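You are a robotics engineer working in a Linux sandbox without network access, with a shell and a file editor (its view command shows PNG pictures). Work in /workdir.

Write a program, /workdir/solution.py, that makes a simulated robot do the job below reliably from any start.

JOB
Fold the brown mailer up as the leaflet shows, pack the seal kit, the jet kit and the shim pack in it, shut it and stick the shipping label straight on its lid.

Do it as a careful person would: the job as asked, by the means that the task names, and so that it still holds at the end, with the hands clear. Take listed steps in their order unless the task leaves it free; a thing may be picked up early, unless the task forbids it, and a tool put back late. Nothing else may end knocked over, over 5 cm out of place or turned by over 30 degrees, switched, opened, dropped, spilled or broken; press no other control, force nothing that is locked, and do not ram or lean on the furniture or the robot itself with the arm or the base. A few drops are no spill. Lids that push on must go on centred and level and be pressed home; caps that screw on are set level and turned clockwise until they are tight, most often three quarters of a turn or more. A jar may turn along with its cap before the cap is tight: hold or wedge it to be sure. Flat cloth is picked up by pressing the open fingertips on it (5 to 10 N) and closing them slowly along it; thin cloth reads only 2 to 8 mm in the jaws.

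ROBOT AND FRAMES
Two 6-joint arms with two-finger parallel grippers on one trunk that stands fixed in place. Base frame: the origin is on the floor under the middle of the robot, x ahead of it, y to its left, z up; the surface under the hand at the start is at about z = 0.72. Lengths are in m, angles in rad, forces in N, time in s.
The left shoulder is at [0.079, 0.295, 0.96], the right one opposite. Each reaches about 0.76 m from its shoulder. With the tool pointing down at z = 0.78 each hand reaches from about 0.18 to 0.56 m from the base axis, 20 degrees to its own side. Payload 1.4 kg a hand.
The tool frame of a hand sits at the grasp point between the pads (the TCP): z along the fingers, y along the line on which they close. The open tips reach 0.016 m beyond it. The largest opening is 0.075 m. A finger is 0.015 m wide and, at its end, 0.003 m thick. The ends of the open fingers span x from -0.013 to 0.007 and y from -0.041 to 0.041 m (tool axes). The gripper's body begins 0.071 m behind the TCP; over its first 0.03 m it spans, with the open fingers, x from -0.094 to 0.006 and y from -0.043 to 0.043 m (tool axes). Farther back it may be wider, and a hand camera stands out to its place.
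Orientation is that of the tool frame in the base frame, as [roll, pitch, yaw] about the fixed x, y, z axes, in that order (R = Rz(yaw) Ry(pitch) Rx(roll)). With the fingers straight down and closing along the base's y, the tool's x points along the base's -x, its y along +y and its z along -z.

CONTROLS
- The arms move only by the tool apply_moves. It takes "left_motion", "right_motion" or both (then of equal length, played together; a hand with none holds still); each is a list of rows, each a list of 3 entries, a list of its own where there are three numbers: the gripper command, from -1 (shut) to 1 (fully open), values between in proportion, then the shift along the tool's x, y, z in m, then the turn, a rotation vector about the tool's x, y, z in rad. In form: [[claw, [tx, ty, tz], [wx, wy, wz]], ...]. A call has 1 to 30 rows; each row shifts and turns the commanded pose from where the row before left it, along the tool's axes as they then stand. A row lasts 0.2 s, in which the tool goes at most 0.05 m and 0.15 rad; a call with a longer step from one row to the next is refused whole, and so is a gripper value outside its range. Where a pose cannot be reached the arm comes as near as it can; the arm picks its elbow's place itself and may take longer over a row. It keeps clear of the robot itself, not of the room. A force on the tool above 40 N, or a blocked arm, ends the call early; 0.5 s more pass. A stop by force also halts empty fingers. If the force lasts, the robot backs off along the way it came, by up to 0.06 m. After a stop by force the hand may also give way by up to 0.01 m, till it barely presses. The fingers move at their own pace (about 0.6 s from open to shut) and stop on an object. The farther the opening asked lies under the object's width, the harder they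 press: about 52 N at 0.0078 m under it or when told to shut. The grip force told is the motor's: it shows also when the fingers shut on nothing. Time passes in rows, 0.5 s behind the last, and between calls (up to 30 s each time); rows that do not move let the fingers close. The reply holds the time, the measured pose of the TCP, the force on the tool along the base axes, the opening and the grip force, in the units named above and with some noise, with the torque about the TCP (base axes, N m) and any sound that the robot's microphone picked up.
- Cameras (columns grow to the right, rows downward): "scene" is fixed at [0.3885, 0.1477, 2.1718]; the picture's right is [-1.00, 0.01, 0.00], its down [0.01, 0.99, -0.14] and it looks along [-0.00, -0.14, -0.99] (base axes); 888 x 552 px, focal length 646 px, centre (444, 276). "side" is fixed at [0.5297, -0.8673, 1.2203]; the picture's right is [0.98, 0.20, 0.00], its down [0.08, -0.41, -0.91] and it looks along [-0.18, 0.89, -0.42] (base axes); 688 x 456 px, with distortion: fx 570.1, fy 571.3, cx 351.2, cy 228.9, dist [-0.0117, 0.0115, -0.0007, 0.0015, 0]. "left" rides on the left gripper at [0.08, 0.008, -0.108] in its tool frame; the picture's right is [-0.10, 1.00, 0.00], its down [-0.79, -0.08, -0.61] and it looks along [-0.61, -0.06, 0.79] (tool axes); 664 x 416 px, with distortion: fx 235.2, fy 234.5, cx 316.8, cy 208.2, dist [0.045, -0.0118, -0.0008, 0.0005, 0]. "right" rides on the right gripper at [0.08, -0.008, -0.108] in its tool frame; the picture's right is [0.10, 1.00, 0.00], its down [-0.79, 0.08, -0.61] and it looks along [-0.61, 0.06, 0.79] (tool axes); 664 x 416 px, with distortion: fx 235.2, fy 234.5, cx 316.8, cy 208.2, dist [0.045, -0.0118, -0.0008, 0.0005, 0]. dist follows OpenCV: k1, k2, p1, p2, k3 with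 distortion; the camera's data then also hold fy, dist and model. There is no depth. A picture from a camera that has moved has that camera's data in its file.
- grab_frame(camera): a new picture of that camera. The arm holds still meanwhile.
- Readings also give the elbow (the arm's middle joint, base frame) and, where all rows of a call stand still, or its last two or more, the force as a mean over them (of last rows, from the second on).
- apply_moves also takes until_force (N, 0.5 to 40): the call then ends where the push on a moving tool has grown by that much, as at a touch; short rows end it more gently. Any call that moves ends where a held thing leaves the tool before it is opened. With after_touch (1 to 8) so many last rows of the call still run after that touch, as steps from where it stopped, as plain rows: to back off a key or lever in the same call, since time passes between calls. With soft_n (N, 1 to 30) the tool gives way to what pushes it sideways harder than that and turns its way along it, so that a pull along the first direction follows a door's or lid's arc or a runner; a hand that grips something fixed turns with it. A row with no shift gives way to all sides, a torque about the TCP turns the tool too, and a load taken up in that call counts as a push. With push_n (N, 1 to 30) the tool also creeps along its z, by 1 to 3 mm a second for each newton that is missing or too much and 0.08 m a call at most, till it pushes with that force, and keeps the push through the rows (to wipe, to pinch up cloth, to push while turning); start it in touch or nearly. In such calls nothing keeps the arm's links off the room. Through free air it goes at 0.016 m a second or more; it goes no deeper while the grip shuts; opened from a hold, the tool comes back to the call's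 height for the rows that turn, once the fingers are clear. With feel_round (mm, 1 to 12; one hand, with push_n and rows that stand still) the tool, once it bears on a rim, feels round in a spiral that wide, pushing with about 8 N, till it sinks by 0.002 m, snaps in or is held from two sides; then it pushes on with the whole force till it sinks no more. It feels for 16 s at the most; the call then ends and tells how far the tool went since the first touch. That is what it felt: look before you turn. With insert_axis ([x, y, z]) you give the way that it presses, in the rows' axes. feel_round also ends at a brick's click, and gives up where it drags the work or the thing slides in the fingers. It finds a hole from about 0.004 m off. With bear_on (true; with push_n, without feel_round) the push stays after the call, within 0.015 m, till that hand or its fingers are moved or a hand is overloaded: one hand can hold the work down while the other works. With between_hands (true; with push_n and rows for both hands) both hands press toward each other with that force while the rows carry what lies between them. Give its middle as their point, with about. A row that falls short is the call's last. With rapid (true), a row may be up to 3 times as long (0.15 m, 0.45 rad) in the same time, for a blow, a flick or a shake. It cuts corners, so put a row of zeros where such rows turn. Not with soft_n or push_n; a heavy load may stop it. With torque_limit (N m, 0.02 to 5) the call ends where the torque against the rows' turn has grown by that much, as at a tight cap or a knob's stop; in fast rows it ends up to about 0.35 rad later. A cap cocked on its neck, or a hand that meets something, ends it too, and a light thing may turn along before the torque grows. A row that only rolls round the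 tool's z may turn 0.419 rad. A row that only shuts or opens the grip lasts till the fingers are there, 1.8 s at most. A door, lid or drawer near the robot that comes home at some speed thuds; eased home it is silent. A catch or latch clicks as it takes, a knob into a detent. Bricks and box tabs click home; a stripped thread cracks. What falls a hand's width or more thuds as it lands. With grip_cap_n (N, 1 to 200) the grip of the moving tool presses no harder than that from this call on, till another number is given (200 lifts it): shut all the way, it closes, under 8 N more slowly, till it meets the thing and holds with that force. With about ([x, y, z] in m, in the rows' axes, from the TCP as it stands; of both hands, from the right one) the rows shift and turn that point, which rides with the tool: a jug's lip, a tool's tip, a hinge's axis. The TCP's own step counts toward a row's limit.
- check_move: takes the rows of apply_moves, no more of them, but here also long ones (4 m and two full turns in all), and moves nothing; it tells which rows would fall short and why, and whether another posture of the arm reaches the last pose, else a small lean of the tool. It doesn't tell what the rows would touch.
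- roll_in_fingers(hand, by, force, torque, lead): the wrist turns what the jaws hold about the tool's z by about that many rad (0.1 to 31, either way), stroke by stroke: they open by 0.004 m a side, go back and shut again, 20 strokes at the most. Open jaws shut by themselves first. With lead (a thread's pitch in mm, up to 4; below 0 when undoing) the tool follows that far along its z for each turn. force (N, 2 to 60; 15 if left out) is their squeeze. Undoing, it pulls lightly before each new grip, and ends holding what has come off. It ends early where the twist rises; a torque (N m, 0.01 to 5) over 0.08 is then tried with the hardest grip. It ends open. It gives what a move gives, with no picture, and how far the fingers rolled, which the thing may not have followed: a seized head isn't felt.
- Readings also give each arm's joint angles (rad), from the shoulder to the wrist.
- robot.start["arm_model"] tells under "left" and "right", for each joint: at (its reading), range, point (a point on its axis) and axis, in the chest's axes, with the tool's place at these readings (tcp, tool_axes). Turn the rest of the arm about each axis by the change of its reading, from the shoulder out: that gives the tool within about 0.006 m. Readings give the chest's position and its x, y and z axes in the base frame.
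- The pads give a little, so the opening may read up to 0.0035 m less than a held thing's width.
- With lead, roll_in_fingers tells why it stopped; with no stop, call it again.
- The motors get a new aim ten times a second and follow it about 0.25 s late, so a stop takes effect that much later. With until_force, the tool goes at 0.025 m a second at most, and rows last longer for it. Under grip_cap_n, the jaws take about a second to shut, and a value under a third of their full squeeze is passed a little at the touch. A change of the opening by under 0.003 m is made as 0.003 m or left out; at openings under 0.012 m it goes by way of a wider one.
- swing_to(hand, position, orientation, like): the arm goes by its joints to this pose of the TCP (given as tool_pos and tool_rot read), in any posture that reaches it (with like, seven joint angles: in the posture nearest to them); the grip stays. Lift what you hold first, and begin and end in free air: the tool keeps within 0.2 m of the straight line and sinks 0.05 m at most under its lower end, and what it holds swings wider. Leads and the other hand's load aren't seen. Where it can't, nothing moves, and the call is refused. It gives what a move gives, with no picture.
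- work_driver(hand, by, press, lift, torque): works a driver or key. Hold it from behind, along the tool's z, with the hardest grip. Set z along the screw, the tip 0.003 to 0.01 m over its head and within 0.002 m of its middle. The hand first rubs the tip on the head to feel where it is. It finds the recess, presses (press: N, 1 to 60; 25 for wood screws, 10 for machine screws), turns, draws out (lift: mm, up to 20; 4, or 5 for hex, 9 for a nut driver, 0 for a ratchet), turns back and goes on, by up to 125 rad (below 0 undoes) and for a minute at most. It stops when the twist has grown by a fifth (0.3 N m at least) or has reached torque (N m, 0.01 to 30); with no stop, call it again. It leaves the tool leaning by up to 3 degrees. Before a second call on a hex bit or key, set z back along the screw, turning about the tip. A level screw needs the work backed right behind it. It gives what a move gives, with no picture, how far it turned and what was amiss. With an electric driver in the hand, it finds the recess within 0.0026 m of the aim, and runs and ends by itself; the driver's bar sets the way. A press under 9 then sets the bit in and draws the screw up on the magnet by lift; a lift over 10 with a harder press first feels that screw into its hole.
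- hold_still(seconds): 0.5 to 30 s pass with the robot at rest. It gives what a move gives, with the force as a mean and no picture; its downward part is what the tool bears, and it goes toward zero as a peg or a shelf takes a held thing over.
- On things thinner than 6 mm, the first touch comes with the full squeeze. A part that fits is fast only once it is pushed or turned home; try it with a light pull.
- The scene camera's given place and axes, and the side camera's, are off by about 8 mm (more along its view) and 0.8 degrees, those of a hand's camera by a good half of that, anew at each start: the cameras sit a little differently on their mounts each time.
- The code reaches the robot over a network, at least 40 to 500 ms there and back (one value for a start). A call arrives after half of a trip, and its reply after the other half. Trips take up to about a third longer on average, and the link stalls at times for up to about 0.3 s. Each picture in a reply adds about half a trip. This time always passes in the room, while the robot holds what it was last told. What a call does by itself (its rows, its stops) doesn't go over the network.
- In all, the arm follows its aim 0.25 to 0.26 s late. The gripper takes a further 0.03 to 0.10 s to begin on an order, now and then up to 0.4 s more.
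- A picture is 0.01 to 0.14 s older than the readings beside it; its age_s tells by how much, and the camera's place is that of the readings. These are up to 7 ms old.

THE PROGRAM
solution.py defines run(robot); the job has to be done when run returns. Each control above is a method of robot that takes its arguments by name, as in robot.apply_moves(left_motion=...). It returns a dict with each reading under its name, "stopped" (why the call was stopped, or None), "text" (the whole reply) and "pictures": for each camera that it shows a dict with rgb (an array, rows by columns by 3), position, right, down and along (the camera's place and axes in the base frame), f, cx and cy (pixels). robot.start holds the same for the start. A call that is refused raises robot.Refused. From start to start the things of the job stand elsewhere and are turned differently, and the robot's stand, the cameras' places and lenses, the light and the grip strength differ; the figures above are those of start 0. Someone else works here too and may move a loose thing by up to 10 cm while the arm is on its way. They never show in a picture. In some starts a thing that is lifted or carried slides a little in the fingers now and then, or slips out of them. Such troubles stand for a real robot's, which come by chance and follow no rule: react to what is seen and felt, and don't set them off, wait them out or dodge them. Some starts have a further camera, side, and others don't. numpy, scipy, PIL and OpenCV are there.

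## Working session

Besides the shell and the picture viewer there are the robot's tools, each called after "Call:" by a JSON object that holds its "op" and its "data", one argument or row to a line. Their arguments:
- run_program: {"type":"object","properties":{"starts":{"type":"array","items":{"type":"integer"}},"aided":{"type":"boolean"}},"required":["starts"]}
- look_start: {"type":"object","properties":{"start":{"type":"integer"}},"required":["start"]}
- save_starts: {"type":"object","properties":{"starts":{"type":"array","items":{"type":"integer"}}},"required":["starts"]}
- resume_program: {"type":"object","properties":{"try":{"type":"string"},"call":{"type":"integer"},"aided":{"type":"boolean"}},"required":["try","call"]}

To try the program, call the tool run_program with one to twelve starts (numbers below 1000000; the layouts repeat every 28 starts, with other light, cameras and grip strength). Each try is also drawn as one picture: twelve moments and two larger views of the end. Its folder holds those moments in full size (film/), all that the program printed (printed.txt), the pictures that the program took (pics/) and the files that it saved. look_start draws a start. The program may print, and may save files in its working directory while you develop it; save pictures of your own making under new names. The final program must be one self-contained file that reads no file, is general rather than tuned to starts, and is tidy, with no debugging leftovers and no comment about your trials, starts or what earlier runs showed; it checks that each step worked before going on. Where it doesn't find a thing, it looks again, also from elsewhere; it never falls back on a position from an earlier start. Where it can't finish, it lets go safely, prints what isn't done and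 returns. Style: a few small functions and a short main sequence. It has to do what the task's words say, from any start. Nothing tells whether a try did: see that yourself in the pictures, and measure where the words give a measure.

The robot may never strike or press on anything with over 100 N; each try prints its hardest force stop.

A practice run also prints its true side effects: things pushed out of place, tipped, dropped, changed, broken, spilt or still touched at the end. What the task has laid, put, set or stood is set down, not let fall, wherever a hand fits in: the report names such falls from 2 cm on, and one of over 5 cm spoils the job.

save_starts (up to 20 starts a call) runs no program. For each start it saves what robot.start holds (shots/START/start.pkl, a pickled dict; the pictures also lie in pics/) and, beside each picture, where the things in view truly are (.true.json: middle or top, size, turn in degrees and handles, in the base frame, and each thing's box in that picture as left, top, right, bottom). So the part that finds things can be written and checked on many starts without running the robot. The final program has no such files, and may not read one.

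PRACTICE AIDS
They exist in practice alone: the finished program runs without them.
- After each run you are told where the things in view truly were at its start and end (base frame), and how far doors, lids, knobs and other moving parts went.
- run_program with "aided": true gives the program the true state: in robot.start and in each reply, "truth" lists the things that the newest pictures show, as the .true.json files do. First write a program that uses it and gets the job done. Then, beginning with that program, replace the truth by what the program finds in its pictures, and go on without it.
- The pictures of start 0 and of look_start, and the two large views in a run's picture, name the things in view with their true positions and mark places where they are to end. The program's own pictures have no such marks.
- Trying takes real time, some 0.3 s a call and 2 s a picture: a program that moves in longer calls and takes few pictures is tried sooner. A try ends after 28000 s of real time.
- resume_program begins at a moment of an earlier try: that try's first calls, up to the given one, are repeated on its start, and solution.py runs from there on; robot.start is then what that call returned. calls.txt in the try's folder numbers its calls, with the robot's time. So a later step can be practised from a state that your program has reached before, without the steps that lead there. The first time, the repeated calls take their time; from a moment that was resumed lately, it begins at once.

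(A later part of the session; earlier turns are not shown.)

```bash
cd /workdir; cat src/f_prepare.py
```

```text
# ---------------------------------------------------------------- making ready

def calibrate(bot):
    """Find the blank, and from pictures of it learn where the cameras and the fingertips truly are."""
    views = []
    for u, v, z, R in [(.25, 0, .17, lambda s: along(s, 20)), (.15, 0, .11, lambda s: across(s, 0, 35)),
                       (.18, .12, .12, lambda s: across(s, 0, 20)), (.14, .12, .2, lambda s: along(s, 35, 0, 45)),
                       (.14, .05, .22, lambda s: along(s, 40, 30))]:
        centre = (np.clip(bot.state['x'], .33, .38), np.clip(bot.state['y'], -.08, .02), SQUARE)
        bot.go({s: [at((s * u, v, z), R(s)), at((s * u, v, z), R(s), rows=2)] for s in HAND}, dict.fromkeys(HAND, centre))
        if not views:
            views.append(bot.view())
            pose, _ = search(views[0], views[0].card, outlines({}), (.4, -.05, 0), .3, np.arange(-180, 180, 3), .005, border=3)
            bot.state.update(zip(POSE_SPREAD, pose))
        views += [bot.view(s) for s in HAND]
    state, spread = bot.state, {**POSE_SPREAD, **spread_of('scene', [.01] * 3 + [.8] * 3)}
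    for name in HAND.values():
        mount = mount_shift([view for view in views if view.name == name])
        state.update(spread_of(name, [0] * 7 + [-1, .9, 0, 0, 0, *mount]))
        spread.update(spread_of(name, [.004, .004, .002, .4, .4, .4, .6, .4, .5, 2, 2, 4]))
    bot.state, agreeing = fit(views, state, spread, (30, 30, 20, 12, 8, 5, 3, 3))
    for arm in bot.arms.values():
        fix = corrections(bot.state, arm.name)
        arm.shift, arm.offset = fix[:3], np.radians(fix[6:12])
    bot.table = table_outline([view.aim(bot.state) for view in views[:1]])
    return min(agreeing) > 25


def survey(bot, *names):
    """Find these things from above, with the arms out of the way; what is hidden is sought with the arms elsewhere."""
    missing = list(names)
    for x, u in (.26, .11), (.22, .48), (.33, .25):
        spots = {s: at((s * u, 0, .25), across(s, 10, 10), .05) for s in HAND}
        centre = (x, 0, SQUARE)
        bot.go({s: bot.rise(s, .17, centre) + [spot, spot] for s, spot in spots.items()}, dict.fromkeys(HAND, centre))
        view = bot.view()
        for name in list(missing):
            if name == 'label':
                pose = find_label(view, (.5, -.38, 0), .25)
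            elif name == 'board':
                pose = board_under_kits(view) if bot.board_home is None else find_board(view, bot.things[name], .2)
            else:
                pose = find_kit(view, name, (.45, .2, 0), .4)
            if pose is not None:
                bot.things[name] = pose
                missing.remove(name)
        if not missing:
            return view
    raise GiveUp(f'the {missing[0]} is not to be seen')


def size_up(bot):
    if not (calibrate(bot) or calibrate(bot)):
        raise GiveUp('the blank is not to be seen')
    bot.table = cv2.convexHull(np.vstack([bot.table, table_outline([survey(bot, 'label', 'board')])]))
    bot.line = np.clip(feeder_side(bot.things['label']) + .31, -.04, .09)


def near(pose, target, distance, angle):
    return np.linalg.norm(pose[:2] - target[:2]) < distance and abs(wrap(pose[2] - target[2])) < angle


def path(pose, target, n=6):
    return np.linspace(pose, [*target[:2], pose[2] + wrap(target[2] - pose[2])], n)


def rail_grip(pose, end, sign, z=.017, gap=0, **options):
    """The left hand at the board's rail, towards that end of it, leaning as far as its reach asks."""
    tip = place((end * .04, RAIL, z), pose) - TABLE * Z
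    ray, direction = tip[:2] - shoulder(-1), pose[2] + 90 - sign * 90
    lean = np.interp(np.linalg.norm(ray), [.4, .56], [6, 35])
    ahead = ray @ [cos(direction), sin(direction)] / np.linalg.norm(ray)
    return at(tip, heading(direction, lean * np.clip(3 * ahead, -.5, 1)), gap, **options)


def slide_board(bot, target):
    """Take the board by its rail and slide it there."""
    def ways(end, sign):
        poses = path(bot.things['board'], target)
        over, down = (rail_grip(poses[0], end, sign, z, .036, pace=pace) for z, pace in ((.11, .035), (.017, .015)))
        return [[over, replace(over, rows=2)], [down, replace(down, rows=3), replace(down, gap=0, rows=5)],
                [rail_grip(pose, end, sign, pace=.015) for pose in [*poses, poses[-1], poses[-1]]],
                [rail_grip(poses[-1], end, sign, z, .036, rows=3) for z in (.017, .12)]]

    def radius(end):
        return np.linalg.norm(rail_grip(bot.things['board'], end, 1).tip[:2] - shoulder(-1))

    outward = 1 if cos(path(bot.things['board'], target, 3)[1, 2] + 10) > 0 else -1
    options = [(end, sign) for sign in (outward, -outward) for end in sorted((1, -1), key=radius)]
    bot.move(-1, bot.rise(-1))
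    option = next((option for option in options if bot.can(-1, sum(ways(*option), []), WORLD)), None)
    if option is None:
        raise GiveUp('the board is out of reach')
    bot.move(-1, ways(*option)[0], WORLD)
    seen = find_board(bot.view(-1), bot.things['board'], .03)
    if seen is None or not near(seen, bot.things['board'], .015, 6):
        raise Upset('the board is not where it was')
    bot.things['board'] = seen
    _, grip, slide, leave = ways(*option)
    bot.move(-1, grip, WORLD, cap=30)
    if not .006 < bot.width(-1) < .018:
        raise Upset('missed the rail')
    if bot.board_home is None:
        bot.board_home = seen
    bot.things['board'] = target
    bot.move(-1, slide, WORLD)
    bot.move(-1, leave, WORLD, cap=200)


def bring_board(bot, target, distance, angle):
    for tries_left in range(4, -1, -1):
        if near(bot.things['board'], target, distance, angle):
            return
        if not tries_left:
            raise GiveUp('the board does not move')
        try:
            slide_board(bot, target)
        except Upset:
            bot.back_off()
        survey(bot, 'board')


def park_board(bot):
    bring_board(bot, parking(bot.things['board'], bot.line, bot.table), .018, 8)
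    bot.look()


def put_board_back(bot):
    if bot.board_home is not None:
        x, y = rim_of(BOARD[0], bot.board_home)
        room = (y + np.maximum(x - .49, 0) * 5).min() - .135
        if room < bot.state['y']:
            bring_mailer(bot, bot.state['x'], room - .005)
        survey(bot, 'board')
        bring_board(bot, bot.board_home, .02, 10)


def drag(bot, target):
    """Press two closed grippers on the blank, or on the shut box, and slide it there, allowing for their creep."""
    def stance(s, pose, z=0., **options):
        tip = place(points[s] + z * Z, pose) - TABLE * Z
        out, front = np.interp(s * tip[1], [-.05, .15], [10, 25]), np.interp(tip[0], [.3, .52], [0, 28])
        return at(tip, rz(SQUARE) @ across(s, out, front), 0, **options)

    creep = np.clip((target - bot.pose) * [.3, .3, .6], [-.025, -.025, -10], [.025, .025, 10])
    poses = path(bot.pose, target + creep, 4)
    x, y, yaw = bot.pose
    if bot.state['lid'] > 45:
        points = {s: (s * .085, 0, LID_TOP) for s in HAND}
    elif bot.state['back wall'] > 5:
        points = {s: (s * .145, 0, .003) for s in HAND}
    else:
        points = {s: rz(-yaw) @ (max(.04, .31 - x), -s * .11 - y / 4, .003) for s in HAND}
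    ways = {s: bot.rise(s, .12, WORLD) + [stance(s, poses[0], .09), stance(s, poses[0], .012), stance(s, poses[0], pace=.01),
                                          stance(s, poses[0], force=-5 * Z)] for s in HAND}
    bot.go(ways, dict.fromkeys(HAND, WORLD))
    for s in HAND:
        way = stance(s, poses[-1]).tip - stance(s, poses[0]).tip
        force = -5 * Z + 4 * way / (np.linalg.norm(way) + .003)
        ways[s] = [stance(s, pose, force=force, rows=3, pace=.015) for pose in [*poses[1:], poses[-1]]]
    bot.state.update(zip(POSE_SPREAD, target))
    bot.go(ways, dict.fromkeys(HAND, WORLD))


def bring_mailer(bot, x, y=None):
    target = np.array([x, bot.line if y is None else y, SQUARE])
    bot.until(lambda: near(bot.pose, target, .012, 3.5), lambda: drag(bot, target), [], 'the mailer does not move', 7)


def table_front(bot):
    return next(x for x in np.arange(.05, .4, .004) if cv2.pointPolygonTest(bot.table, (x, bot.line), False) > 0)
```

```bash
cd /workdir; cat src/g_fold.py
```

```text
# ---------------------------------------------------------------- folding

def press(bot, s, u, v, R, gap, force):
    """Hold the blank down with the fingertips."""
    bot.move(s, bot.rise(s, .12) + [at((u, v, .12), R, gap), at((u, v, .018), R, gap), at((u, v, .003), R, gap, pace=.01),
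                                    at((u, v, .003), R, gap, force=-force * Z)])


def straddle(bot, s, hinge, out, length, top, cap=12):
    """Raise a flap that lies flat: one finger bears on its crease, the other grips its edge, and the hand tips over."""
    gap, push = min(OPEN, length + .012), .012

    def lean(angle):
        aside = max(0, -angle) * slant
        return across(s, angle, aside) if out[0] else along(s, aside, angle)

    def outer(d, z, angle=7, **options):
        return at(hinge + out * d + Z * z, lean(angle), gap, out, **options)

    def inner(angle, **options):
        return at(hinge + out * (length - gap - push) + Z * .0027, lean(angle), gap, -out, **options)

    for slant in .35, .5, .65, .8, .95:
        if bot.reaches(s, inner(-top).shifted(-.012 * out + .015 * Z)):
            break
    pushed = outer(length - push, -.001, force=-3 * Z - 2 * out, pace=.007)
    bot.move(s, bot.rise(s, .1) + [outer(length + .008, .08), outer(length + .008, .012),
                                   outer(length + .008, -.001, force=-3 * Z, pace=.008), pushed, pushed])
    seated = inner(2, force=-19 * Z - 2 * out, rows=3)
    seated.contact *= .3
    try:
        bot.move(s, [seated, replace(seated, gap=gap - .005)], cap=cap)
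        tipped = inner(-top, force=-19 * Z, grip=0)
        bot.move(s, [inner(-4, force=-19 * Z, grip=gap - .008), inner(-10, force=-19 * Z, grip=0), tipped, replace(tipped, rows=2)])
        bot.move(s, [inner(-top, force=-8 * Z, grip=OPEN, rows=2), inner(-top, grip=OPEN)], cap=200)
    except Upset:
        bot.move(s, [bot.here(s, gap=OPEN, rows=2)], cap=200)
    bot.move(s, [bot.here(s, .015 * Z), outer(length + .006, .06, 5, grip=OPEN)])


def bend_inner_wall(bot, s):
    name = HAND[s] + ' inner wall'

    def act():
        straddle(bot, s, np.array([s * .181, 0, 0]), s * U, .0695 * cos(bot.state[name] * .8), 36)
        bot.state[name] += 11

    bot.until(lambda: bot.state[name] > 17, act, [angles(name, 0, 60)], f'the {name} does not lift', 5)


def fold_over(bot, s, hinge, out, length, lean):
    """Get a finger under a lifted ear, and sweep the ear right over and flat."""
    def finger(d, z, angle, gap=OPEN, **options):
        return at(hinge + out * d + Z * z, lean(angle), gap, out, **options)

    def push(a):
        return 3.2 * (Z * cos(a) - out * sin(a))

    def arc(a, angle=10, gap=.038, share=1., **options):
        r = length - .022
        return finger(r * cos(a) + HALF * sin(a), HALF + r * sin(a) - HALF * cos(a), angle, gap, force=share * push(a), **options)

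    bot.move(s, [finger(length + .008, .1, 25), finger(length + .008, .03, 25), finger(length + .006, .005, 30),
                 finger(length - .016, .006, 30, pace=.012, force=.5 * push(60)),
                 finger(length * cos(40) - .013, length * sin(40) - .018, 30, pace=.012, force=.8 * push(50)),
                 arc(60, 25, .05, pace=.012), arc(85, 15, pace=.015, rows=2)])
    bot.move(s, [arc(a) for a in (100, 115, 130)])
    bot.move(s, [arc(145), arc(160), arc(178, share=1.8, rows=4)])
    bot.move(s, [arc(165, share=.5, rows=2), arc(140, share=.3), finger(-.022, .1, 10, .038)])


def fold_back_ear(bot, s):
    name, hinge = HAND[s] + ' back ear', np.array([s * .1, .09, 0])

    def act():
        if bot.state[name] < 9:
            straddle(bot, s, hinge, s * U, .058, 40, 10)
            bot.state[name] += 12
        else:
            press(bot, -s, -s * .06, .06, along(-s, 22), OPEN, 20)
            fold_over(bot, s, hinge, s * U, .058, lambda a: across(s, a, max(0, a - 5) * .8))
            bot.state[name] = 92

    bot.until(lambda: bot.state[name] > 72, act, [angles(name, 0, 130)], f'the {name} does not fold', 6)


def ear_grip(s, wall, front, gap=0, down=0, inward=0, **options):
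    """The hand at a back ear, with the back wall at that angle."""
    tip = np.array([s * .099, .0615, HALF]) + .054 * (V * cos(wall + 45) + Z * sin(wall + 45))
    return at(tip, across(s, 0, front), gap, force=-down * Z - s * inward * U, **options)


def take_ear(bot, s, wall, front, aside=0):
    opened = ear_grip(s, wall, front, .06).shifted(s * aside * U)
    over = opened.shifted(.05 * Z - .01 * V, R=across(s, 0, front + 8))
    bot.move(s, bot.rise(s) + [over.shifted(.02 * Z), over, opened, replace(opened, rows=2), ear_grip(s, wall, front, rows=4)], cap=200)
    if not .001 < bot.width(s) < .006:
        raise Upset('missed the ear')


def turn_wall(s, start, end, front):
    return [ear_grip(s, a, front + a - start + 4 * min(1, (a - start) / 10), down=4) for a in np.linspace(start, end, 6)]


def leave_ear(bot, s):
    bot.move(s, [bot.here(s, gap=.03, rows=3), bot.here(s, (s * .01, -.03, .05), gap=.03)])


def front_wall_x(bot):
    """Where the blank must lie for a finger to reach the table in front of it."""
    return max(.4, table_front(bot) + .16)


def rolling_y(bot):
    """Nearer to the robot the feeder is less in the way, and the blank lies more to the middle."""
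    return min(bot.line, max(.02, bot.line - .038))


def crease_back_wall(bot):
    """Stand the back wall up by its ears, hand over hand, so that it stays part of the way up, and slide the blank on."""
    def act():
        take_ear(bot, 1, bot.state['back wall'], -6)
        bot.move(1, turn_wall(1, bot.state['back wall'], 48, -6))
        bot.state['back wall'] = 46
        take_ear(bot, -1, 46, 4, .012)
        bot.state.update(zip(POSE_SPREAD, (front_wall_x(bot), bot.line, SQUARE)))
        bot.go({s: [ear_grip(s, 47, front, down=1, rows=rows) for rows in (8, 2)] for s, front in ((1, 45), (-1, 5))})
        leave_ear(bot, 1)
        bot.move(-1, turn_wall(-1, 46, 90, 4))
        bot.move(1, bot.rise(1) + [at((.2, .02, .14), across(1, 15, 15), .06)])
        bot.move(-1, [ear_grip(-1, a, a - 42, down=4) for a in (80, 70, 60, 50)])
        leave_ear(bot, -1)
        bot.state['back wall'] = 39

    choices = [angles('back wall', 0, 70)] + [angles(side + ' back ear', 60, 120) for side in HAND.values()]
    bot.until(lambda: bot.state['back wall'] > 27, act, choices, 'the back wall does not rise')


def pinch(name, folds, u, v, toward, back, gap=0, z=0, **options):
    """The jaws about a panel at (u, v) of the flat blank; the fingers point toward, the hand's back points back."""
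    R, t = panel_frames(folds)[name]
    return at(t + R @ [u, v, z], R @ np.c_[-back, np.cross(back, toward), toward], gap, **options)


def overfold_front_wall(bot, s):
    """Pinch the lifted front wall, turn it inwards and press it down on the base, so that it springs back to upright."""
    def grip(a, gap=0, lag=0, **options):
        way = pinch('front wall', {'front wall': a}, s * .03, -.1175, V * cos(15) - s * U * sin(15), -s * U * cos(15) - V * sin(15))
        return at(way.tip, rx(lag) @ way.R, gap, -V * sin(a) - Z * cos(a), **options)

    def bear(a, lean, force, gap=.032, **options):
        return at(on_panel('front wall', {'front wall': a}, s * .03, -.1175, -HALF), rx(41 - lean) @ grip(131).R, gap, -V,
                  force=-force * Z + V * min(force, 10) * .4 * sin(a), **options)

    start = max(bot.state['front wall'], 58)
    if bot.state['front wall'] < 50:
        bot.move(s, bot.rise(s) + [at((s * .03, v, z), grip(58).R, .05, -V, pace=pace)
                                   for v, z, pace in ((-.142, .06, .035), (-.135, .013, .02), (-.118, .011, .008))])
        bot.move(s, [grip(a, lag=a - 58, rows=2) for a in (30, 45, 58)] + [grip(58, rows=2, force=-4 * Z)])
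    else:
        opened = replace(grip(start), gap=.04)
        bot.move(s, bot.rise(s) + [opened.shifted(.05 * Z), opened, replace(opened, rows=3), grip(start, rows=4)])
    if not .001 < bot.width(s) < .007:
        raise Upset('missed the front wall')
    bot.move(s, [grip(a, force=-5 * Z) for a in np.linspace(start, 90, 4)[1:]])
    pulled = grip(90, force=-2 * Z - 2 * V, pace=.02)
    bot.move(s, [pulled, replace(pulled, rows=2)], (max(.345, table_front(bot) + .085), rolling_y(bot), bot.state['yaw']))
    arm = bot.arms[s]
    x, y, _ = arm.tip(arm.read(bot.reply))[0] - rz(bot.state['yaw']) @ grip(90).tip
    bot.state.update({'x': x, 'y': y, 'front wall': 92, 'left front ear': -40, 'right front ear': -40})
    bot.move(s, [grip(a, force=-6 * Z) for a in (90, 100, 110, 120, 131, 131)])
    bot.move(s, [bear(133, 41, 8, .02, rows=2), bear(138, 28, 12), bear(141, 10, 14), bear(146, 8, 24, rows=2),
                 bear(150, 8, 32, rows=2), bear(152, 8, 32, rows=10)])
    for a in 160, 168:
        bot.move(s, [bear(a, 8, 30, rows=15)])
    bot.move(s, [bear(165, 8, 12, rows=2), bear(150, 8, 4), bear(130, 8, 2), bear(110, 5, 1), bear(92, 0, 0),
                 bear(88, 0, 0, .04), at((s * .03, -.0615, .13), bear(88, 0, 0).R, .04)])


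def fold_front_wall(bot):
    def act():
        if bot.state['front wall'] > 16:
            if bot.state['x'] < .428:
                bring_mailer(bot, .442)
            return overfold_front_wall(bot, s)
        if not front_wall_x(bot) - .014 < bot.state['x'] < .445:
            bring_mailer(bot, front_wall_x(bot))
        straddle(bot, s, np.array([s * .04, -.0615, 0]), -V, .071 - bot.state['front wall'] / 4000, 38)
        bot.state['front wall'] += 11

    s = 1 if bot.line < .01 else -1
    choices = [angles('front wall', 0, 120), [{side + ' front ear': a for side in HAND.values()} for a in range(-70, 11, 10)]]
    bot.until(lambda: bot.state['front wall'] > 87, act, choices, 'the front wall does not stay up', 7)


def fold_front_ear(bot, s):
    name = HAND[s] + ' front ear'

    def grip(a, gap=0, depth=.018, r=.038, **options):
        return pinch(name, {'front wall': 87, name: a}, s * (.1 + r), depth - .13, V, s * U, gap, **options)

    def act():
        press(bot, -s, -s * .155, 0, across(-s, 0, 10), .03, 12)
        start = max(bot.state[name], 24)
        if bot.state[name] < 0:
            bot.move(s, [grip(20, OPEN, -.06, .008, z=-.028), grip(20, OPEN, r=.008, z=-.028)])
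            bot.move(s, [grip(20, .06, z=-.004), grip(24, rows=4)])
        else:
            bot.move(s, [grip(start, .06, -.06), grip(start, .06), grip(start, .06, rows=3), grip(start, rows=4)])
        if not .001 < bot.width(s) < .007:
            raise Upset('missed the ear')
        bot.move(s, [grip(a, force=-1.5 * Z) for a in np.linspace(start, 165, 11)] + [grip(165, rows=8)])
        bot.move(s, [grip(a) for a in np.linspace(165, 95, 5)] + [grip(95, .03, rows=3), grip(95, .03, -.05)])
        bot.state[name] = 91

    bot.until(lambda: bot.state[name] > 78, act, [angles(name, -70, 125), angles('front wall', 75, 100)], f'the {name} does not fold')


def side_folds(s, outer, top, inner):
    return {f'{HAND[s]} {name}': a for name, a in (('outer wall', outer), ('wall top', top), ('inner wall', inner))}


def roll_finger(s, outer, bend, lean, gap, r=.038, normal=3, tangent=0):
    """The inner finger on the inner wall's outside, r from its crease, while the side is rolled up."""
    top, slope, share = np.interp(bend, [0, 55, 140, 180], [0, 14, 95, 90]), outer + bend, np.clip((outer - 15) / 60, 0, 1)
    tip = on_panel(HAND[s] + ' inner wall', side_folds(s, outer, top, bend - top), s * (.181 + r), -.015 + .023 * share, -HALF)
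    force = normal * (Z * cos(slope) - s * U * sin(slope)) + tangent * (Z * sin(slope) + s * U * cos(slope))
    return at(tip + s * U * .003 * np.clip((180 - slope) / 60, 0, 1), across(s, lean, 25 + 14 * share), gap, -s * U,
              force=force, pace=.014)


def roll_side(bot, s, holder, anchor):
    """Scoop the side up and roll its inner wall over the ears. holder(wall, push) gives the other hand's waypoint."""
    def scoop(u, z, **options):
        return at((s * u, -.015, z), across(s, 42, 25), 0, **options)

    inward = -s * U
    bot.go({s: [scoop(.2635, .1), scoop(.2655, .014), scoop(.2635, .006, rows=2), scoop(.2385, .006, pace=.012),
                scoop(.2215, .018, pace=.01, force=1.5 * Z + 2 * inward), scoop(.2035, .03, pace=.012, force=2 * Z + 2 * inward)],
            -s: [holder(85, 0)] * 3 + [holder(85, 2)]}, {-s: anchor})
    for wall, push, stages in [
            (85, 3, [(15, 45, 38, 0), (25, 42, 34, 0), (35, 42, 30, 0), (50, 42, 25, 0, .034), (65, 40, 20, 0, .03), (78, 42, 15, .03, .026)]),
            (86, 4, [(88, 55, 10, .05, .026, 4), (90, 75, 8, .06, .028, 5, 1)]),
            (88, 4, [(90, 95, 6, .065, .034, 5, 1), (90, 115, 4, .065, .042, 5, 1)]),
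            (89, 0, [(90, 130, 2, .06, .046, 4), (90, 145, 0, .05, .05, 4)]),
            (89, 0, [(90, 160, -2, .035, .052, 3), (90, 172, -4, .02, .052, 1)])]:
        bot.go({s: [roll_finger(s, *stage) for stage in stages], -s: [holder(wall, push)]}, {-s: anchor})
    bot.state.update({**side_folds(s, 90, 85, 95), 'back wall': 90, 'front wall': 90})


def latch_side(bot, s):
    """Squeeze the double wall to bring its tabs over their slots, and press it down with the palm till they click."""
    def clamp(gap, force=0, z=.015, v=.014, rows=1):
        return at((s * .102, v, z), across(s, -4, 40), gap, force=-force * Z, palm=.08, rows=rows)

    bot.move(s, [clamp(.02, 0, .02, rows=2), clamp(0, 0, .02, rows=6)], cap=25)
    bot.move(s, [clamp(.014, 0, .02, rows=3), clamp(.014, rows=2), clamp(.014, 10, rows=3)])
    for force, gap in [(force, gap) for force in (16, 20, 24, 27) for gap in (0, .014)]:
        if 'click' in bot.reply['text']:
            break
        bot.move(s, [clamp(.014 - gap, force), clamp(gap, force, rows=6)], cap=28)
    bot.move(s, [clamp(bot.arms[s].gap, rows=3), clamp(.03, rows=3), clamp(.03, 0, .1, -.02)], cap=200)


def side_choices(s):
    return [[side_folds(s, *folds) for folds in [(90, 85, 95), (0, 0, 20), (15, 5, 30), (35, 20, 45), (50, 40, 60), (70, 55, 80)]],
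            angles('back wall', 30, 95)]


def side_stands(bot, s):
    return bot.state[HAND[s] + ' outer wall'] > 80 and bot.state['back wall'] > 80


def fold_left_side(bot):
    """The right hand holds the back wall up by its right ear while the left hand rolls the left side."""
    def act():
        anchor, start = bot.pose, bot.state['back wall']
        take_ear(bot, 1, start, start - 41)
        bot.move(1, turn_wall(1, start, 82, start - 41))
        bot.state['back wall'] = 83
        bot.look(angles('back wall', 70, 95), sides=(-1,))
        roll_side(bot, -1, lambda wall, push: ear_grip(1, wall, wall - 38, down=4, inward=push, rows=3), anchor)
        latch_side(bot, -1)
        bot.move(1, [ear_grip(1, 89, 51, .03, rows=3), ear_grip(1, 89, 51, .03).shifted((0, -.03, .08))], anchor)

    bot.until(lambda: side_stands(bot, -1), act, side_choices(-1), 'the left side does not lock', 2)


def wall_grip(gap=0, z=.035, **options):
    return at((-.101, .005, z), across(-1, -3, 32), gap, **options)


def take_wall(bot):
    bot.move(-1, bot.rise(-1) + [wall_grip(.04, .11), wall_grip(.04), wall_grip(.04, rows=2), wall_grip(rows=5)], cap=10)
    if not .005 < bot.width(-1) < .016:
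        raise Upset('missed the side wall')


def carry_box(bot, target):
    """Slide the box, which the left hand holds by its side wall."""
    poses = path(bot.pose, target, 3)
    if not near(poses[0], target, .008, 2):
        ways = [wall_grip(force=-1.5 * Z, pace=.012, rows=2).seen_from(pose) for pose in [*poses, poses[-1]]]
        bot.state.update(zip(POSE_SPREAD, poses[-1]))
        bot.move(-1, [way.shifted(-TABLE * Z) for way in ways], WORLD)


def leave_wall(bot, pose=None):
    bot.move(-1, [wall_grip(rows=2), wall_grip(.04, rows=3), wall_grip(.04, .11)], pose, cap=200)


def fold_right_side(bot):
    """The left hand holds the finished side, clear of the feeder, while the right hand rolls the right side."""
    def act():
        take_wall(bot)
        x, y = rim_of(FEEDER, bot.things['label'])
        carry_box(bot, np.array([.395, max(bot.line, (y + np.interp(x, [.43, .46, .5, .7], [.44, .38, .38, .18])).max()), SQUARE]))
        anchor = bot.pose
        bot.move(-1, [wall_grip(force=-8 * Z)])
        bot.look(sides=(1,))
        roll_side(bot, 1, lambda wall, push: wall_grip(force=-8 * Z + .6 * push * U, rows=3), anchor)
        latch_side(bot, 1)
        leave_wall(bot, anchor)

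    bot.until(lambda: side_stands(bot, 1), act, side_choices(1), 'the right side does not lock', 2)


def bring_box(bot):
    """Stand the box where both hands reach it well."""
    target = np.array([.415, 0, SQUARE])

    def act():
        bot.stand_back([1], *target[:2])
        take_wall(bot)
        carry_box(bot, target)
        leave_wall(bot)

    bot.until(lambda: near(bot.pose, target, .012, 4), act, [angles('lid', -20, 20)], 'the box does not move')
```

```bash
cd /workdir; cat src/h_finish.py dev/harness.py; cat dev/build dev/sm dev/lg; tail -3 solution.py
```

```text
# ---------------------------------------------------------------- packing, shutting, labelling

SLOTS = {'seal kit': .054, 'jet kit': -.055, 'shim pack': 0}
GATE = (-.25, -.02, .12)                    # the way to and from the box leads round its left wing


def kit_grip(bot, kit):
    """How the left hand is to stand at this kit, in the kit's frame."""
    pose = bot.things[kit]
    ray = pose[:2] - shoulder(-1)
    bearing = np.degrees(np.arctan2(ray[1], ray[0])) - pose[2]
    direction = bearing - 10 + wrap(10 - bearing, 180)
    for tilt in 0, 8, 16, 24:
        for way in direction, direction + 180:
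            R = heading(way, 32, tilt * np.sign(wrap(bearing - way)))
            if bot.can(-1, [at((0, 0, .12), R), at(rz(bearing) @ (.012, 0, .015), R)], pose):
                return R
    raise GiveUp(f'the {kit} is out of reach')


def fetch_kit(bot, kit):
    """Pick the kit up; gives the hand's waypoint at it."""
    gap = KITS[kit][1] + .022
    bot.move(-1, bot.rise(-1, .12) + [at(GATE, across(1, 0, 32), gap)])
    R = kit_grip(bot, kit)
    bot.move(-1, [at((0, 0, .115), R, gap), at((0, 0, .115), R, gap, rows=2)], bot.things[kit])
    on_board = cv2.pointPolygonTest(place(BOARD[0], bot.things['board'])[:, :2].astype(np.float32), bot.things[kit][:2], False) > 0
    seen = find_kit(bot.view(-1), kit, bot.things[kit], .03, PLANK * on_board)
    if seen is None or np.linalg.norm(seen[:2] - bot.things[kit][:2]) > .025:
        raise Upset(f'the {kit} is not where it was')
    bot.things[kit] = np.array([*seen[:2], bot.things[kit][2] + wrap(seen[2] - bot.things[kit][2], 180)])
    down = at((0, 0, PLANK * on_board + .004), R, gap, pace=.01)
    bot.move(-1, [down.shifted(.03 * Z, pace=.02), down.shifted(.03 * Z, rows=2), down, replace(down, rows=3),
                  replace(down, gap=0, rows=6)], bot.things[kit], cap=15)
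    if abs(bot.width(-1) - KITS[kit][1]) > .008:
        raise Upset(f'missed the {kit}')
    return down


def stow_kit(bot, kit, down):
    u, gap = SLOTS[kit], KITS[kit][1] + .007
    R, z = across(1, -12 * np.sign(u), 32), .012 if u else .016
    bot.move(-1, [down.shifted(.03 * Z, gap=0, pace=.015), down.shifted(.1 * Z, gap=0, pace=.035)], bot.things[kit])
    bot.move(-1, [at(GATE, R, 0), at((u, -.003, .105), R, 0), at((u, -.003, .105), R, 0, rows=2)])
    bot.move(-1, [at((u, -.003, .035), R, 0, pace=.02), at((u, -.003, z), R, 0, pace=.008), at((u, -.003, z), R, 0, rows=2),
                  at((u, -.003, z), R, gap, rows=4)])
    bot.move(-1, [at((u, -.003, .04), R, gap, pace=.015), at((u, -.003, .11), R, gap), at((-.17, -.003, .12), R, gap)], cap=200)


def packed(bot, kit):
    """Whether the kit, as last seen, lies in the box."""
    u, v, _ = rz(-bot.state['yaw']) @ (bot.things[kit] - bot.pose)
    return abs(u) < .085 and abs(v) < .045


def pack(bot):
    survey(bot, *KITS)
    for kit in KITS:
        def act():
            try:
                stow_kit(bot, kit, fetch_kit(bot, kit))
            except Upset:
                if abs(bot.width(-1) - KITS[kit][1]) < .008 and not bot.arms[-1].gap:
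                    bot.move(-1, [bot.here(-1, (0, 0, .02 - bot.here(-1).tip[2]), pace=.01)])
                bot.back_off()
            survey(bot, *KITS)

        bot.until(lambda: packed(bot, kit), act, [], f'the {kit} does not go in', 4)


def tuck_grip(bot, s, angle=0, gap=0, r=.046, u=.03, **options):
    return pinch('tuck', {**bot.state, 'back wall': 90, 'tuck': angle}, s * u, .2515 + r,
                 -V * cos(40) - s * U * sin(40), V * sin(40) - s * U * cos(40), gap, **options)


def take_tuck(bot, s):
    """Hold the upright lid by its tuck flap, and press the box down by it."""
    opened = tuck_grip(bot, s, 0, .045)
    bot.move(s, bot.rise(s, .16) + [at((s * .16, 0, .26), opened.R, .045), tuck_grip(bot, s, 0, .045, .085, .06), replace(opened, rows=4),
                                    replace(opened, rows=2), tuck_grip(bot, s, rows=4), tuck_grip(bot, s, force=-8 * Z)], cap=200)
    if not .001 < bot.width(s) < .007:
        raise Upset('missed the tuck flap')


def leave_tuck(bot, s):
    bot.move(s, [tuck_grip(bot, s, rows=2), tuck_grip(bot, s, 0, .045, rows=3), tuck_grip(bot, s, 0, .045, .085, .07),
                 at((s * .2, 0, .24), along(s, 50), .05)])


def fold_wing(bot, s):
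    """Sweep the wing forward with one finger, then squeeze it against the lid so that it stays folded."""
    name = HAND[s] + ' wing'

    def finger(u, v, gap=.052, z=.142, **options):
        return at((s * u, v, z), along(s, 57), gap, -V, **options)

    def arc(a):
        return finger(.0915 + .046 * cos(a) + .003 * sin(a), .0615 - .046 * sin(a) + .005 * cos(a),
                      force=-3 * (V * cos(a) + s * U * sin(a)), pace=.012)

    def squeeze(gap, u=.055, **options):
        return finger(u, np.interp(gap, [.04, .052, OPEN], [.063, .0675, .072]) - gap, gap, **options)

    def act():
        take_tuck(bot, -s)
        bot.move(s, [finger(.18, 0, z=.19), finger(.18, .078, z=.175), finger(.14, .078)])
        bot.move(s, [arc(a) for a in (0, 20, 40, 60, 75, 90)])
        bot.move(s, [finger(.055, .0155, force=-3 * s * U, pace=.012), finger(.055, .0155, force=-3 * s * U)])
        bot.move(s, [squeeze(gap) for gap in np.linspace(.047, .027, 5)] + [squeeze(.027, rows=8)])
        bot.move(s, [squeeze(gap) for gap in (.037, .047, .06, OPEN, OPEN)] + [squeeze(OPEN, .1, pace=.015), squeeze(OPEN, .17)])
        bot.state[name] = 84
        leave_tuck(bot, -s)

    bot.until(lambda: bot.state[name] > 70, act, [angles(name, 0, 110), angles('lid', -20, 20)], f'the {name} does not fold')


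def shut_lid(bot):
    """The right hand bends the tuck flap and leads it in behind the front wall; the left hand presses the lid down."""
    def guide(lid, tuck, lean=45, gap=.03, share=1., r=.046, **options):
        normal = .23 / r * share
        tangent, a = (.24 - normal * (.119 * cos(tuck) + r)) / (.119 * sin(tuck)), lid + tuck
        return at(on_panel('tuck', {'back wall': 90, 'lid': lid, 'tuck': tuck}, 0, .2515 + r, -HALF), along(1, 20, lean), gap, V,
                  force=normal * (-V * cos(a) - Z * sin(a)) + tangent * (Z * cos(a) - V * sin(a)), **options)

    def bear(lid, force=0, height=0, **options):
        return at(on_panel('lid', {'back wall': 90, 'lid': lid}, -.025, .1666, -HALF) + height * Z, along(-1, 45, -8), 0,
                  force=-force * (Z + .3 * V * cos(lid)), **options)

    def act():
        take_tuck(bot, 1)
        bot.move(1, [tuck_grip(bot, 1, a, force=-4 * Z) for a in np.linspace(0, 75, 6)])
        bot.move(1, [guide(2, 80, 72, .016, rows=2), guide(5, 92, 58), guide(15, 95, 48)])
        bot.go({1: [guide(30, 92, share=.8, pace=.012)] + [guide(45, 88, share=.65, pace=.012)] * 2,
                -1: [bear(45, rows=3).shifted((-.12, .02, .08))]})
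        bot.move(-1, [bear(45, 0, .04), bear(45, 0, .008, pace=.015), bear(48, 4, pace=.006)])
        bot.go({1: [guide(47, 100, pace=.008), guide(49, 114, pace=.008), guide(49, 114)], -1: [bear(48, 4), bear(49, 6)]})
        bot.go({1: [guide(58, 113, rows=3), guide(68, 110, rows=3)], -1: [bear(58, 8, rows=3), bear(68, 9, rows=3)]})
        bot.go({1: [bot.here(1, (0, -.015, .01), rows=2), bot.here(1, (.02, -.03, .08), rows=3)],
                -1: [bear(75, 12, rows=2), bear(90, 16, rows=6)]})
        bot.move(-1, [bear(90, rows=2), bear(90, 0, .08)])
        bot.state.update({'lid': 90, 'tuck': 90, 'left wing': 90, 'right wing': 90})

    choices = [[{'lid': lid, 'tuck': tuck} for lid in range(0, 91, 10) for tuck in (0, 30, 60, 90)]]
    bot.until(lambda: bot.state['lid'] > 84, act, choices, 'the lid does not stay shut', 1)


LABEL_SPOT = np.array([.02, 0, 90])         # the label's pose on the lid, as the leaflet shows it


def label_grip(x, z, gap, pitch, yaw, **options):
    return at((x, 0, z), rz(yaw) @ level(pitch), gap, **options)


def peel_label(bot):
    """Pinch the label where it stands out from the feeder, and lift it off. Gives the fingers' pitch and yaw against it."""
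    for tries_left in 1, 0:
        ray = bot.things['label'][:2] - shoulder(1)
        stand = (*bot.things['label'][:2], np.degrees(np.arctan2(ray[1], ray[0])))
        over = at((-.03, 0, FEEDER_TOP + .09), heading(0, np.interp(np.linalg.norm(ray), [.45, .6], [20, 40])), .03)
        bot.move(1, bot.rise(1, .17, stand) + [over, replace(over, rows=2)], stand)
        seen = find_label(bot.view(1), bot.things['label'], .03)
        if seen is not None:
            break
        if not tries_left:
            raise GiveUp('the label is not to be seen')
        survey(bot, 'label')

    def ways(pitch, yaw):
        return [label_grip(x, FEEDER_TOP + z, gap, pitch, yaw, **options) for x, z, gap, options in [
            (-.065, .09, .03, {}), (-.065, .015, .03, {}), (-.033, 0, .03, {'pace': .012}), (-.033, 0, .03, {'rows': 3}),
            (-.033, 0, 0, {'rows': 4}), (-.04, .015, 0, {'pace': .005}), (-.05, .09, 0, {})]]

    grips = sorted(((pitch, yaw) for pitch in (25, 32, 40, 46) for yaw in range(0, -41, -10)), key=lambda g: g[0] - g[1])
    grip = next((grip for grip in grips if bot.can(1, ways(*grip), seen)), None)
    if grip is None:
        raise GiveUp('the label is out of reach')
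    bot.move(1, ways(*grip), seen, cap=200)
    return grip


def on_lid(bot):
    return np.array([*place((*LABEL_SPOT[:2], 0), bot.pose)[:2], bot.state['yaw'] + LABEL_SPOT[2]])


def aim_label(bot, hold):
    """Hold the label over the lid and see how it sits in the fingers. Gives the pose to lead the hand by."""
    target = on_lid(bot)
    bot.move(1, [hold(-.033, .08), hold(-.033, .05), hold(-.033, .05, rows=3)], target)
    seen = find_label(bot.view(), target, .03, LID_TOP + .044)
    if seen is None:
        raise Upset('the label is not in the hand')
    twist = wrap(target[2] - seen[2], 180)
    return np.array([*(target + rz(twist) @ (target - seen))[:2], target[2] + twist])


def dab(v, z=0, force=0, u=0, **options):
    return at((LABEL_SPOT[0] + u, v, LID_TOP + z), along(-1, 50, -22, 25), 0, force=-force * Z, **options)


def wipe(v, z=0, force=0, drag=0, **options):
    return at((LABEL_SPOT[0], v, LID_TOP + z), along(1, 25, 0, 45), 0, force=-force * Z - drag * V, **options)


def stick_label(bot):
    """The right hand lays the label on; the left presses it down and holds it while the right slides out and wipes."""
    def hold(x, z, gap=0, steeper=0, **options):
        return label_grip(x, LID_TOP + z, gap, max(pitch + 8, 36) + steeper, yaw, **options)

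    pitch, yaw = peel_label(bot)
    pose = aim_label(bot, hold)
    bot.move(1, [hold(-.03, .025, pace=.008), hold(-.033, .004, pace=.006), hold(-.033, .004, rows=3)], pose)
    bot.move(-1, [dab(.035, .06), dab(.035, .015), dab(.035, pace=.008), dab(.035, 0, 8, rows=3), dab(.035, .01, rows=2),
                  dab(.018, .01), dab(.018, rows=2), dab(.018, 0, 8, rows=3), dab(.018, .01, rows=2),
                  dab(0, .01), dab(0, rows=2), dab(0, 0, 14, rows=3)])
    bot.move(1, [hold(-.033, .006, .01, rows=3), hold(-.055, .006, .01, 4, pace=.005), hold(-.055, .006, .01, 4, rows=3)], pose)
    bot.move(1, [hold(-.07, .006, .01, 12, pace=.01), hold(-.07, .025, .01, 12), hold(-.07, .035, .01, 12).shifted(-.07 * V)], pose)
    bot.move(1, [wipe(-.04, .06).shifted(.07 * U)])
    bot.move(-1, [dab(0, rows=3), dab(0, .02, pace=.01), dab(0, .05, u=-.08), dab(0, .012, u=-.08), dab(0, u=-.08, pace=.008),
                  dab(0, 0, 15, u=-.08)])
    bot.move(1, [wipe(.02, .05), wipe(.035, .015), wipe(.035, pace=.008), wipe(.035, 0, 6), wipe(-.041, 0, 6, 5, pace=.008),
                 wipe(-.041, 0, 6, 5, rows=2), wipe(-.041, rows=2), wipe(-.041, .06)])
    bot.move(-1, [dab(0, u=-.08, rows=3), dab(0, .08, u=-.15)])
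    bot.look(angles('lid', 60, 95))
    seen = find_label(bot.view(), on_lid(bot), .05, LID_TOP)
    if seen is None or not near(np.array([*seen[:2], on_lid(bot)[2] + wrap(seen[2] - on_lid(bot)[2], 180)]), on_lid(bot), .015, 8):
        raise GiveUp('the label does not lie straight on the lid')


# ---------------------------------------------------------------- the job

def both_sides(step):
    return lambda bot: [step(bot, s) for s in HAND]


STEPS = [
    ('find the things', size_up),
    ('slide the board out of the way', park_board),
    ('lay the blank square', lambda bot: bring_mailer(bot, np.clip(table_front(bot) + .15, .31, .335))),
    ('crease the inner walls', both_sides(bend_inner_wall)),
    ('fold the back ears', both_sides(fold_back_ear)),
    ('crease the back wall', crease_back_wall),
    ('fold the front wall', fold_front_wall),
    ('fold the front ears', both_sides(fold_front_ear)),
    ('square the blank again', lambda bot: bring_mailer(bot, .395, rolling_y(bot))),
    ('roll the left side', fold_left_side),
    ('roll the right side', fold_right_side),
    ('stand the box ready', bring_box),
    ('pack the kits', pack),
    ('fold the wings', both_sides(fold_wing)),
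    ('shut the lid', shut_lid),
    ('stick the label on', stick_label),
    ('put the board back', put_board_back)]


def run(robot):
    bot = Bot(robot)
    for i, (_, step) in enumerate(STEPS):
        try:
            step(bot)
        except (GiveUp, Upset, robot.Refused) as reason:
            bot.back_off()
            print(f'Stopped: {reason}. Not done:', '; '.join(name for name, _ in STEPS[i:]))
            return


# ================================================================ development harness
import pickle, traceback, time, copy, glob, os, sys
T0 = time.time()
OPT = dict(resume=None, first=None, last=99, then=None, snap=())
LOG = None
SHORT = {'front wall': 'F', 'back wall': 'B', 'lid': 'LID', 'tuck': 'TK'}
def ab(n): return SHORT.get(n, ''.join(w[0] for w in n.split()))
def log(*a):
    LOG.write(' '.join(map(str, a)) + '\n'); LOG.flush()
def mm(x, k=1000): return ','.join(f'{a * k:.0f}' for a in x)
def where():
    fs = [f for f in traceback.extract_stack() if f.filename.endswith('solution.py') and f.lineno < NLINES and f.name not in ('go', 'move', 'run', 'until', '<lambda>', '<listcomp>', '<genexpr>', 'view', 'stand_back')]
    return '/'.join(f.name for f in fs[-2:]) + f':{fs[-1].lineno}' if fs else '-'
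class Spy:
    def __init__(s, robot):
        s.r = robot; s.n = 0; s.start = robot.start; s.Refused = robot.Refused; s.T = {}; s.shown = {}; s.npic = 0; s.t = 0; s.last = 0, 0; s.take(robot.start)
    def take(s, r):
        s.t = r.get('time_s', s.t)
        for t in r.get('truth', []):
            n = t['name'].replace('brown mailer ', '').replace('lid wing', 'wing').replace('lid tuck', 'tuck').replace('tuck flap', 'tuck')
            s.T[n] = dict(t, n=s.n)
    def __getattr__(s, k):
        def f(**a):
            s.n += 1
            try: r = getattr(s.r, k)(**a)
            except s.Refused as e:
                log(s.n, 'REFUSED', k, e); raise
            s.take(r)
            if k == 'grab_frame':
                s.npic += 1
                p = r['pictures'][a['camera']]; p['seq'] = s.npic
            if k == 'check_move' and 'short' in r['text']: log(s.n, 'check', where(), r['text'][:150].replace('\n', ' '))
            if k == 'apply_moves':
                s.last = s.n, r['time_s']
                extra = ' '.join(l for l in r['text'].split('\n') if l and not l.startswith(('left_', 'right_', 'time_s', 'chest', 'left joints', 'right joints', 'truth')))[:300]
                if extra or r['stopped']: log(s.n, '!!', where(), r['stopped'], '|', extra)
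            return r
        return f
    def changes(s, bot):
        o = []
        for n, t in s.T.items():
            if n == 'brown mailer':
                d = rz(-bot.state['yaw']) @ (np.array(t['centre']) - [*bot.pose[:2], TABLE])
                o.insert(0, f"M{mm(d)}/{wrap(t['yaw'] - bot.state['yaw']):.0f}" + (f"/T{t['tilt']}" if t['tilt'] else ''))
            elif 'now' in t and abs(t['now'] - s.shown.get(n, 0)) > 1.4:
                o.append(f"{ab(n)}={t['now']:.0f}"); s.shown[n] = t['now']
        return ' '.join(o)
_go, _track, _View, _look, _survey = Bot.go, track, View.__init__, Bot.look, survey
def go(bot, ways, poses=(), **options):
    try: _go(bot, ways, poses, **options)
    except Upset as e:
        log(bot.robot.n, 'UPSET', where(), e, bot.robot.changes(bot)); raise
    o = []; origin, axes = frame(bot.pose)
    for s in ways:
        a = bot.arms[s]; p = a.tip(a.read(bot.reply))[0]
        o.append(f"{a.name[0].upper()} {mm(axes.T @ (p - origin))} e{mm(axes.T @ (p - a.tip(a.q)[0]))} F{mm(axes.T @ bot.reply[a.name + '_force'], 1)} w{bot.width(s) * 1000:.0f}")
    wh = where()
    if any(k in wh for k in OPT['snap']):
        for c in OPT.get('cams', ['side']):
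            try: bot.robot.grab_frame(camera=c); o.append(f'pic{bot.robot.npic}')
            except Exception: pass
    log(bot.robot.n, f'{bot.robot.t:.0f}s', wh, *o, bot.robot.changes(bot))
Bot.go = go
def view_init(v, picture, name, arm=None, q=None):
    _View(v, picture, name, arm, q); v.meta = ({k: x for k, x in picture.items() if k != 'rgb'}, name, q)
View.__init__ = view_init
LOOKS = []
def track(views, state, choices, span):
    t = time.process_time(); new = _track(views, state, choices, span); spy = BOT.robot
    LOOKS.append(dict(views=[v.meta for v in views], state=dict(state), choices=choices, span=span, new=new, truth=copy.deepcopy(spy.T), n=spy.n, where=where()))
    pickle.dump(LOOKS, open('looks.pkl', 'wb'))
    if new is None: log('   LOOK failed'); return new
    o = [f"{ab(k)} {state[k]:.0f}>{new[k]:.0f}" + (f"({spy.T[k]['now']:.0f}{'?' * (spy.T[k]['n'] < spy.n - 3)})" if k in spy.T else '') for k in dict.fromkeys(k for c in choices for k in c[0])]
    t_ = spy.T.get('brown mailer'); e = ''
    if t_: e = f"err {mm(pose_of(new)[:2] - t_['centre'][:2])}/{wrap(new['yaw'] - t_['yaw']):.1f}"
    log(f"   LOOK#{len(LOOKS) - 1} pic{spy.npic} {mm(pose_of(new)[:2])}/{new['yaw']:.1f} moved {mm((pose_of(new) - pose_of(state))[:2])}/{new['yaw'] - state['yaw']:.1f} {e}", *o, f'cpu {time.process_time() - t:.1f}')
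    return new
def look(bot, *a, **k):
    _look(bot, *a, **k); checkpoint(bot, 'c'); log('   ck', bot.robot.last[0])
Bot.look = look
TRUE = {'board': 'parts order board', 'label': 'shipping label'}
def survey(bot, *names):
    v = _survey(bot, *names); o = []
    for n in names:
        p, t = bot.things[n], bot.robot.T.get(TRUE.get(n, n))
        o.append(f"{n} {mm(p[:2])}/{p[2]:.0f}" + (f" err {mm(p[:2] - t['centre'][:2])}/{wrap(p[2] - t['yaw'], 90):.0f} z{t['centre'][2] - TABLE:.3f} T{t['tilt']}" if t else ''))
    log(f'   SURVEY pic{bot.robot.npic}', *o); return v
for _n in ('find_board', 'find_kit', 'find_label'):
    def _f(*a, _g=globals()[_n], _n=_n, **k):
        r = _g(*a, **k)
        if a[0].arm or _n == 'find_label': log('   ', _n, a[0].name, f'pic{BOT.robot.npic}', None if r is None else f'{mm(r[:2])}/{r[2]:.0f}')
        return r
    globals()[_n] = _f
_Upset = Upset.__init__
def upset_init(e, *a):
    _Upset(e, *a)
    if LOG and 'reach' not in str(a): log('   raise', *a, where())
Upset.__init__ = upset_init
STEP = [0]
def checkpoint(bot, name):
    d = {k: v for k, v in vars(bot).items() if k not in ('robot', 'arms', 'reply')}
    pickle.dump((d, {s: vars(a) for s, a in bot.arms.items()}, {k: v for k, v in bot.reply.items() if k != 'pictures'}, bot.robot.last[0], STEP[0], bot.robot.T), open(f'ck_{name}_{bot.robot.last[1]}.pkl', 'wb'))
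def run(robot):
    global LOG, BOT
    LOG = open('log.txt', 'w'); spy = Spy(robot); first = 0
    if OPT['resume']:
        cks = [pickle.load(open(f, 'rb')) for f in sorted(glob.glob(f"/workdir/runs/*/ck_*_{robot.start['time_s']}.pkl"))]
        d, arms, reply, spy.n, first, spy.T = [c for c in cks if np.allclose(c[2]['left_joint angles'], robot.start['left_joint angles'], atol=.003)][-1]
        spy.last = spy.n, robot.start['time_s']
        bot = Bot.__new__(Bot); vars(bot).update(d, robot=spy, reply=reply, arms={s: Arm.__new__(Arm) for s in arms})
        for s in arms: vars(bot.arms[s]).update(arms[s])
    else:
        bot = Bot(spy)
    BOT = bot; first = first if OPT['first'] is None else OPT['first']
    try:
        if OPT['then']: OPT['then'](bot)
        for i, (name, step) in list(enumerate(STEPS))[first:OPT['last'] + 1]:
            STEP[0] = i; log(f'==== {i} {name} call {spy.last[0]} sim {spy.t:.0f} real {time.time() - T0:.0f}')
            if i: checkpoint(bot, f's{i}')
            step(bot)
            if i == 0: log('   CAL', *[f"{n} {np.round(corrections(bot.state, n) * ([1000] * 3 + [1] * 9 + [1000] * 3), 1).tolist()}" for n in ('scene', 'right', 'left')], f'line {bot.line:.3f} front {table_front(bot):.3f}')
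        STEP[0] += 1; checkpoint(bot, f's{STEP[0]}'); log(f'==== END call {spy.n} sim {spy.t:.0f} real {time.time() - T0:.0f}')
        print('done', spy.n, round(spy.t))
    except (GiveUp, Upset, robot.Refused) as e:
        log('==== FAILED', STEP[0], repr(e)); print('FAILED step', STEP[0], str(e)[:100], spy.n, round(spy.t))
        if not OPT.get('stay'): bot.back_off()
    except Exception:
        log(traceback.format_exc()); print(traceback.format_exc()[-400:])
    log('TRUTH', *[f"{ab(n)}={t['now']:.0f}" for n, t in spy.T.items() if 'now' in t])
#!/bin/bash
# usage: dev/build [harness options, python]   -> solution.py
cd /workdir
cat src/*.py > tmp/clean.py
if [ -n "$1" ]; then cat tmp/clean.py dev/harness.py > solution.py; echo "NLINES = $(wc -l < tmp/clean.py)" >> solution.py; echo "$1" >> solution.py; else cp tmp/clean.py solution.py; fi
python -c "import runpy; runpy.run_path('solution.py')"
#!/bin/bash
# summary of a run's log: dev/sm RUN_START [first step]
sed -n "/==== ${2:-0} /,\$p" /workdir/runs/$1*/log.txt | grep -E "====|LOOK|SURVEY|!!|UPSET|raise|find_|check|REFUSED|Error|TRUTH" | sed 's/ cpu.*//' | cut -c1-${3:-170}
#!/bin/bash
# full log of steps: dev/lg RUN_START first [last]
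sed -n "/==== $2 /,/==== $((${3:-$2}+1)) /p" /workdir/runs/$1*/log.txt | grep -vE "/look:|^   ck" | sed 's/ cpu.*//; s/ [a-z_]*\/\([a-z_]*:\)/ \1/' | cut -c1-190
    log('TRUTH', *[f"{ab(n)}={t['now']:.0f}" for n, t in spy.T.items() if 'now' in t])
NLINES = 1462
OPT.update()
```

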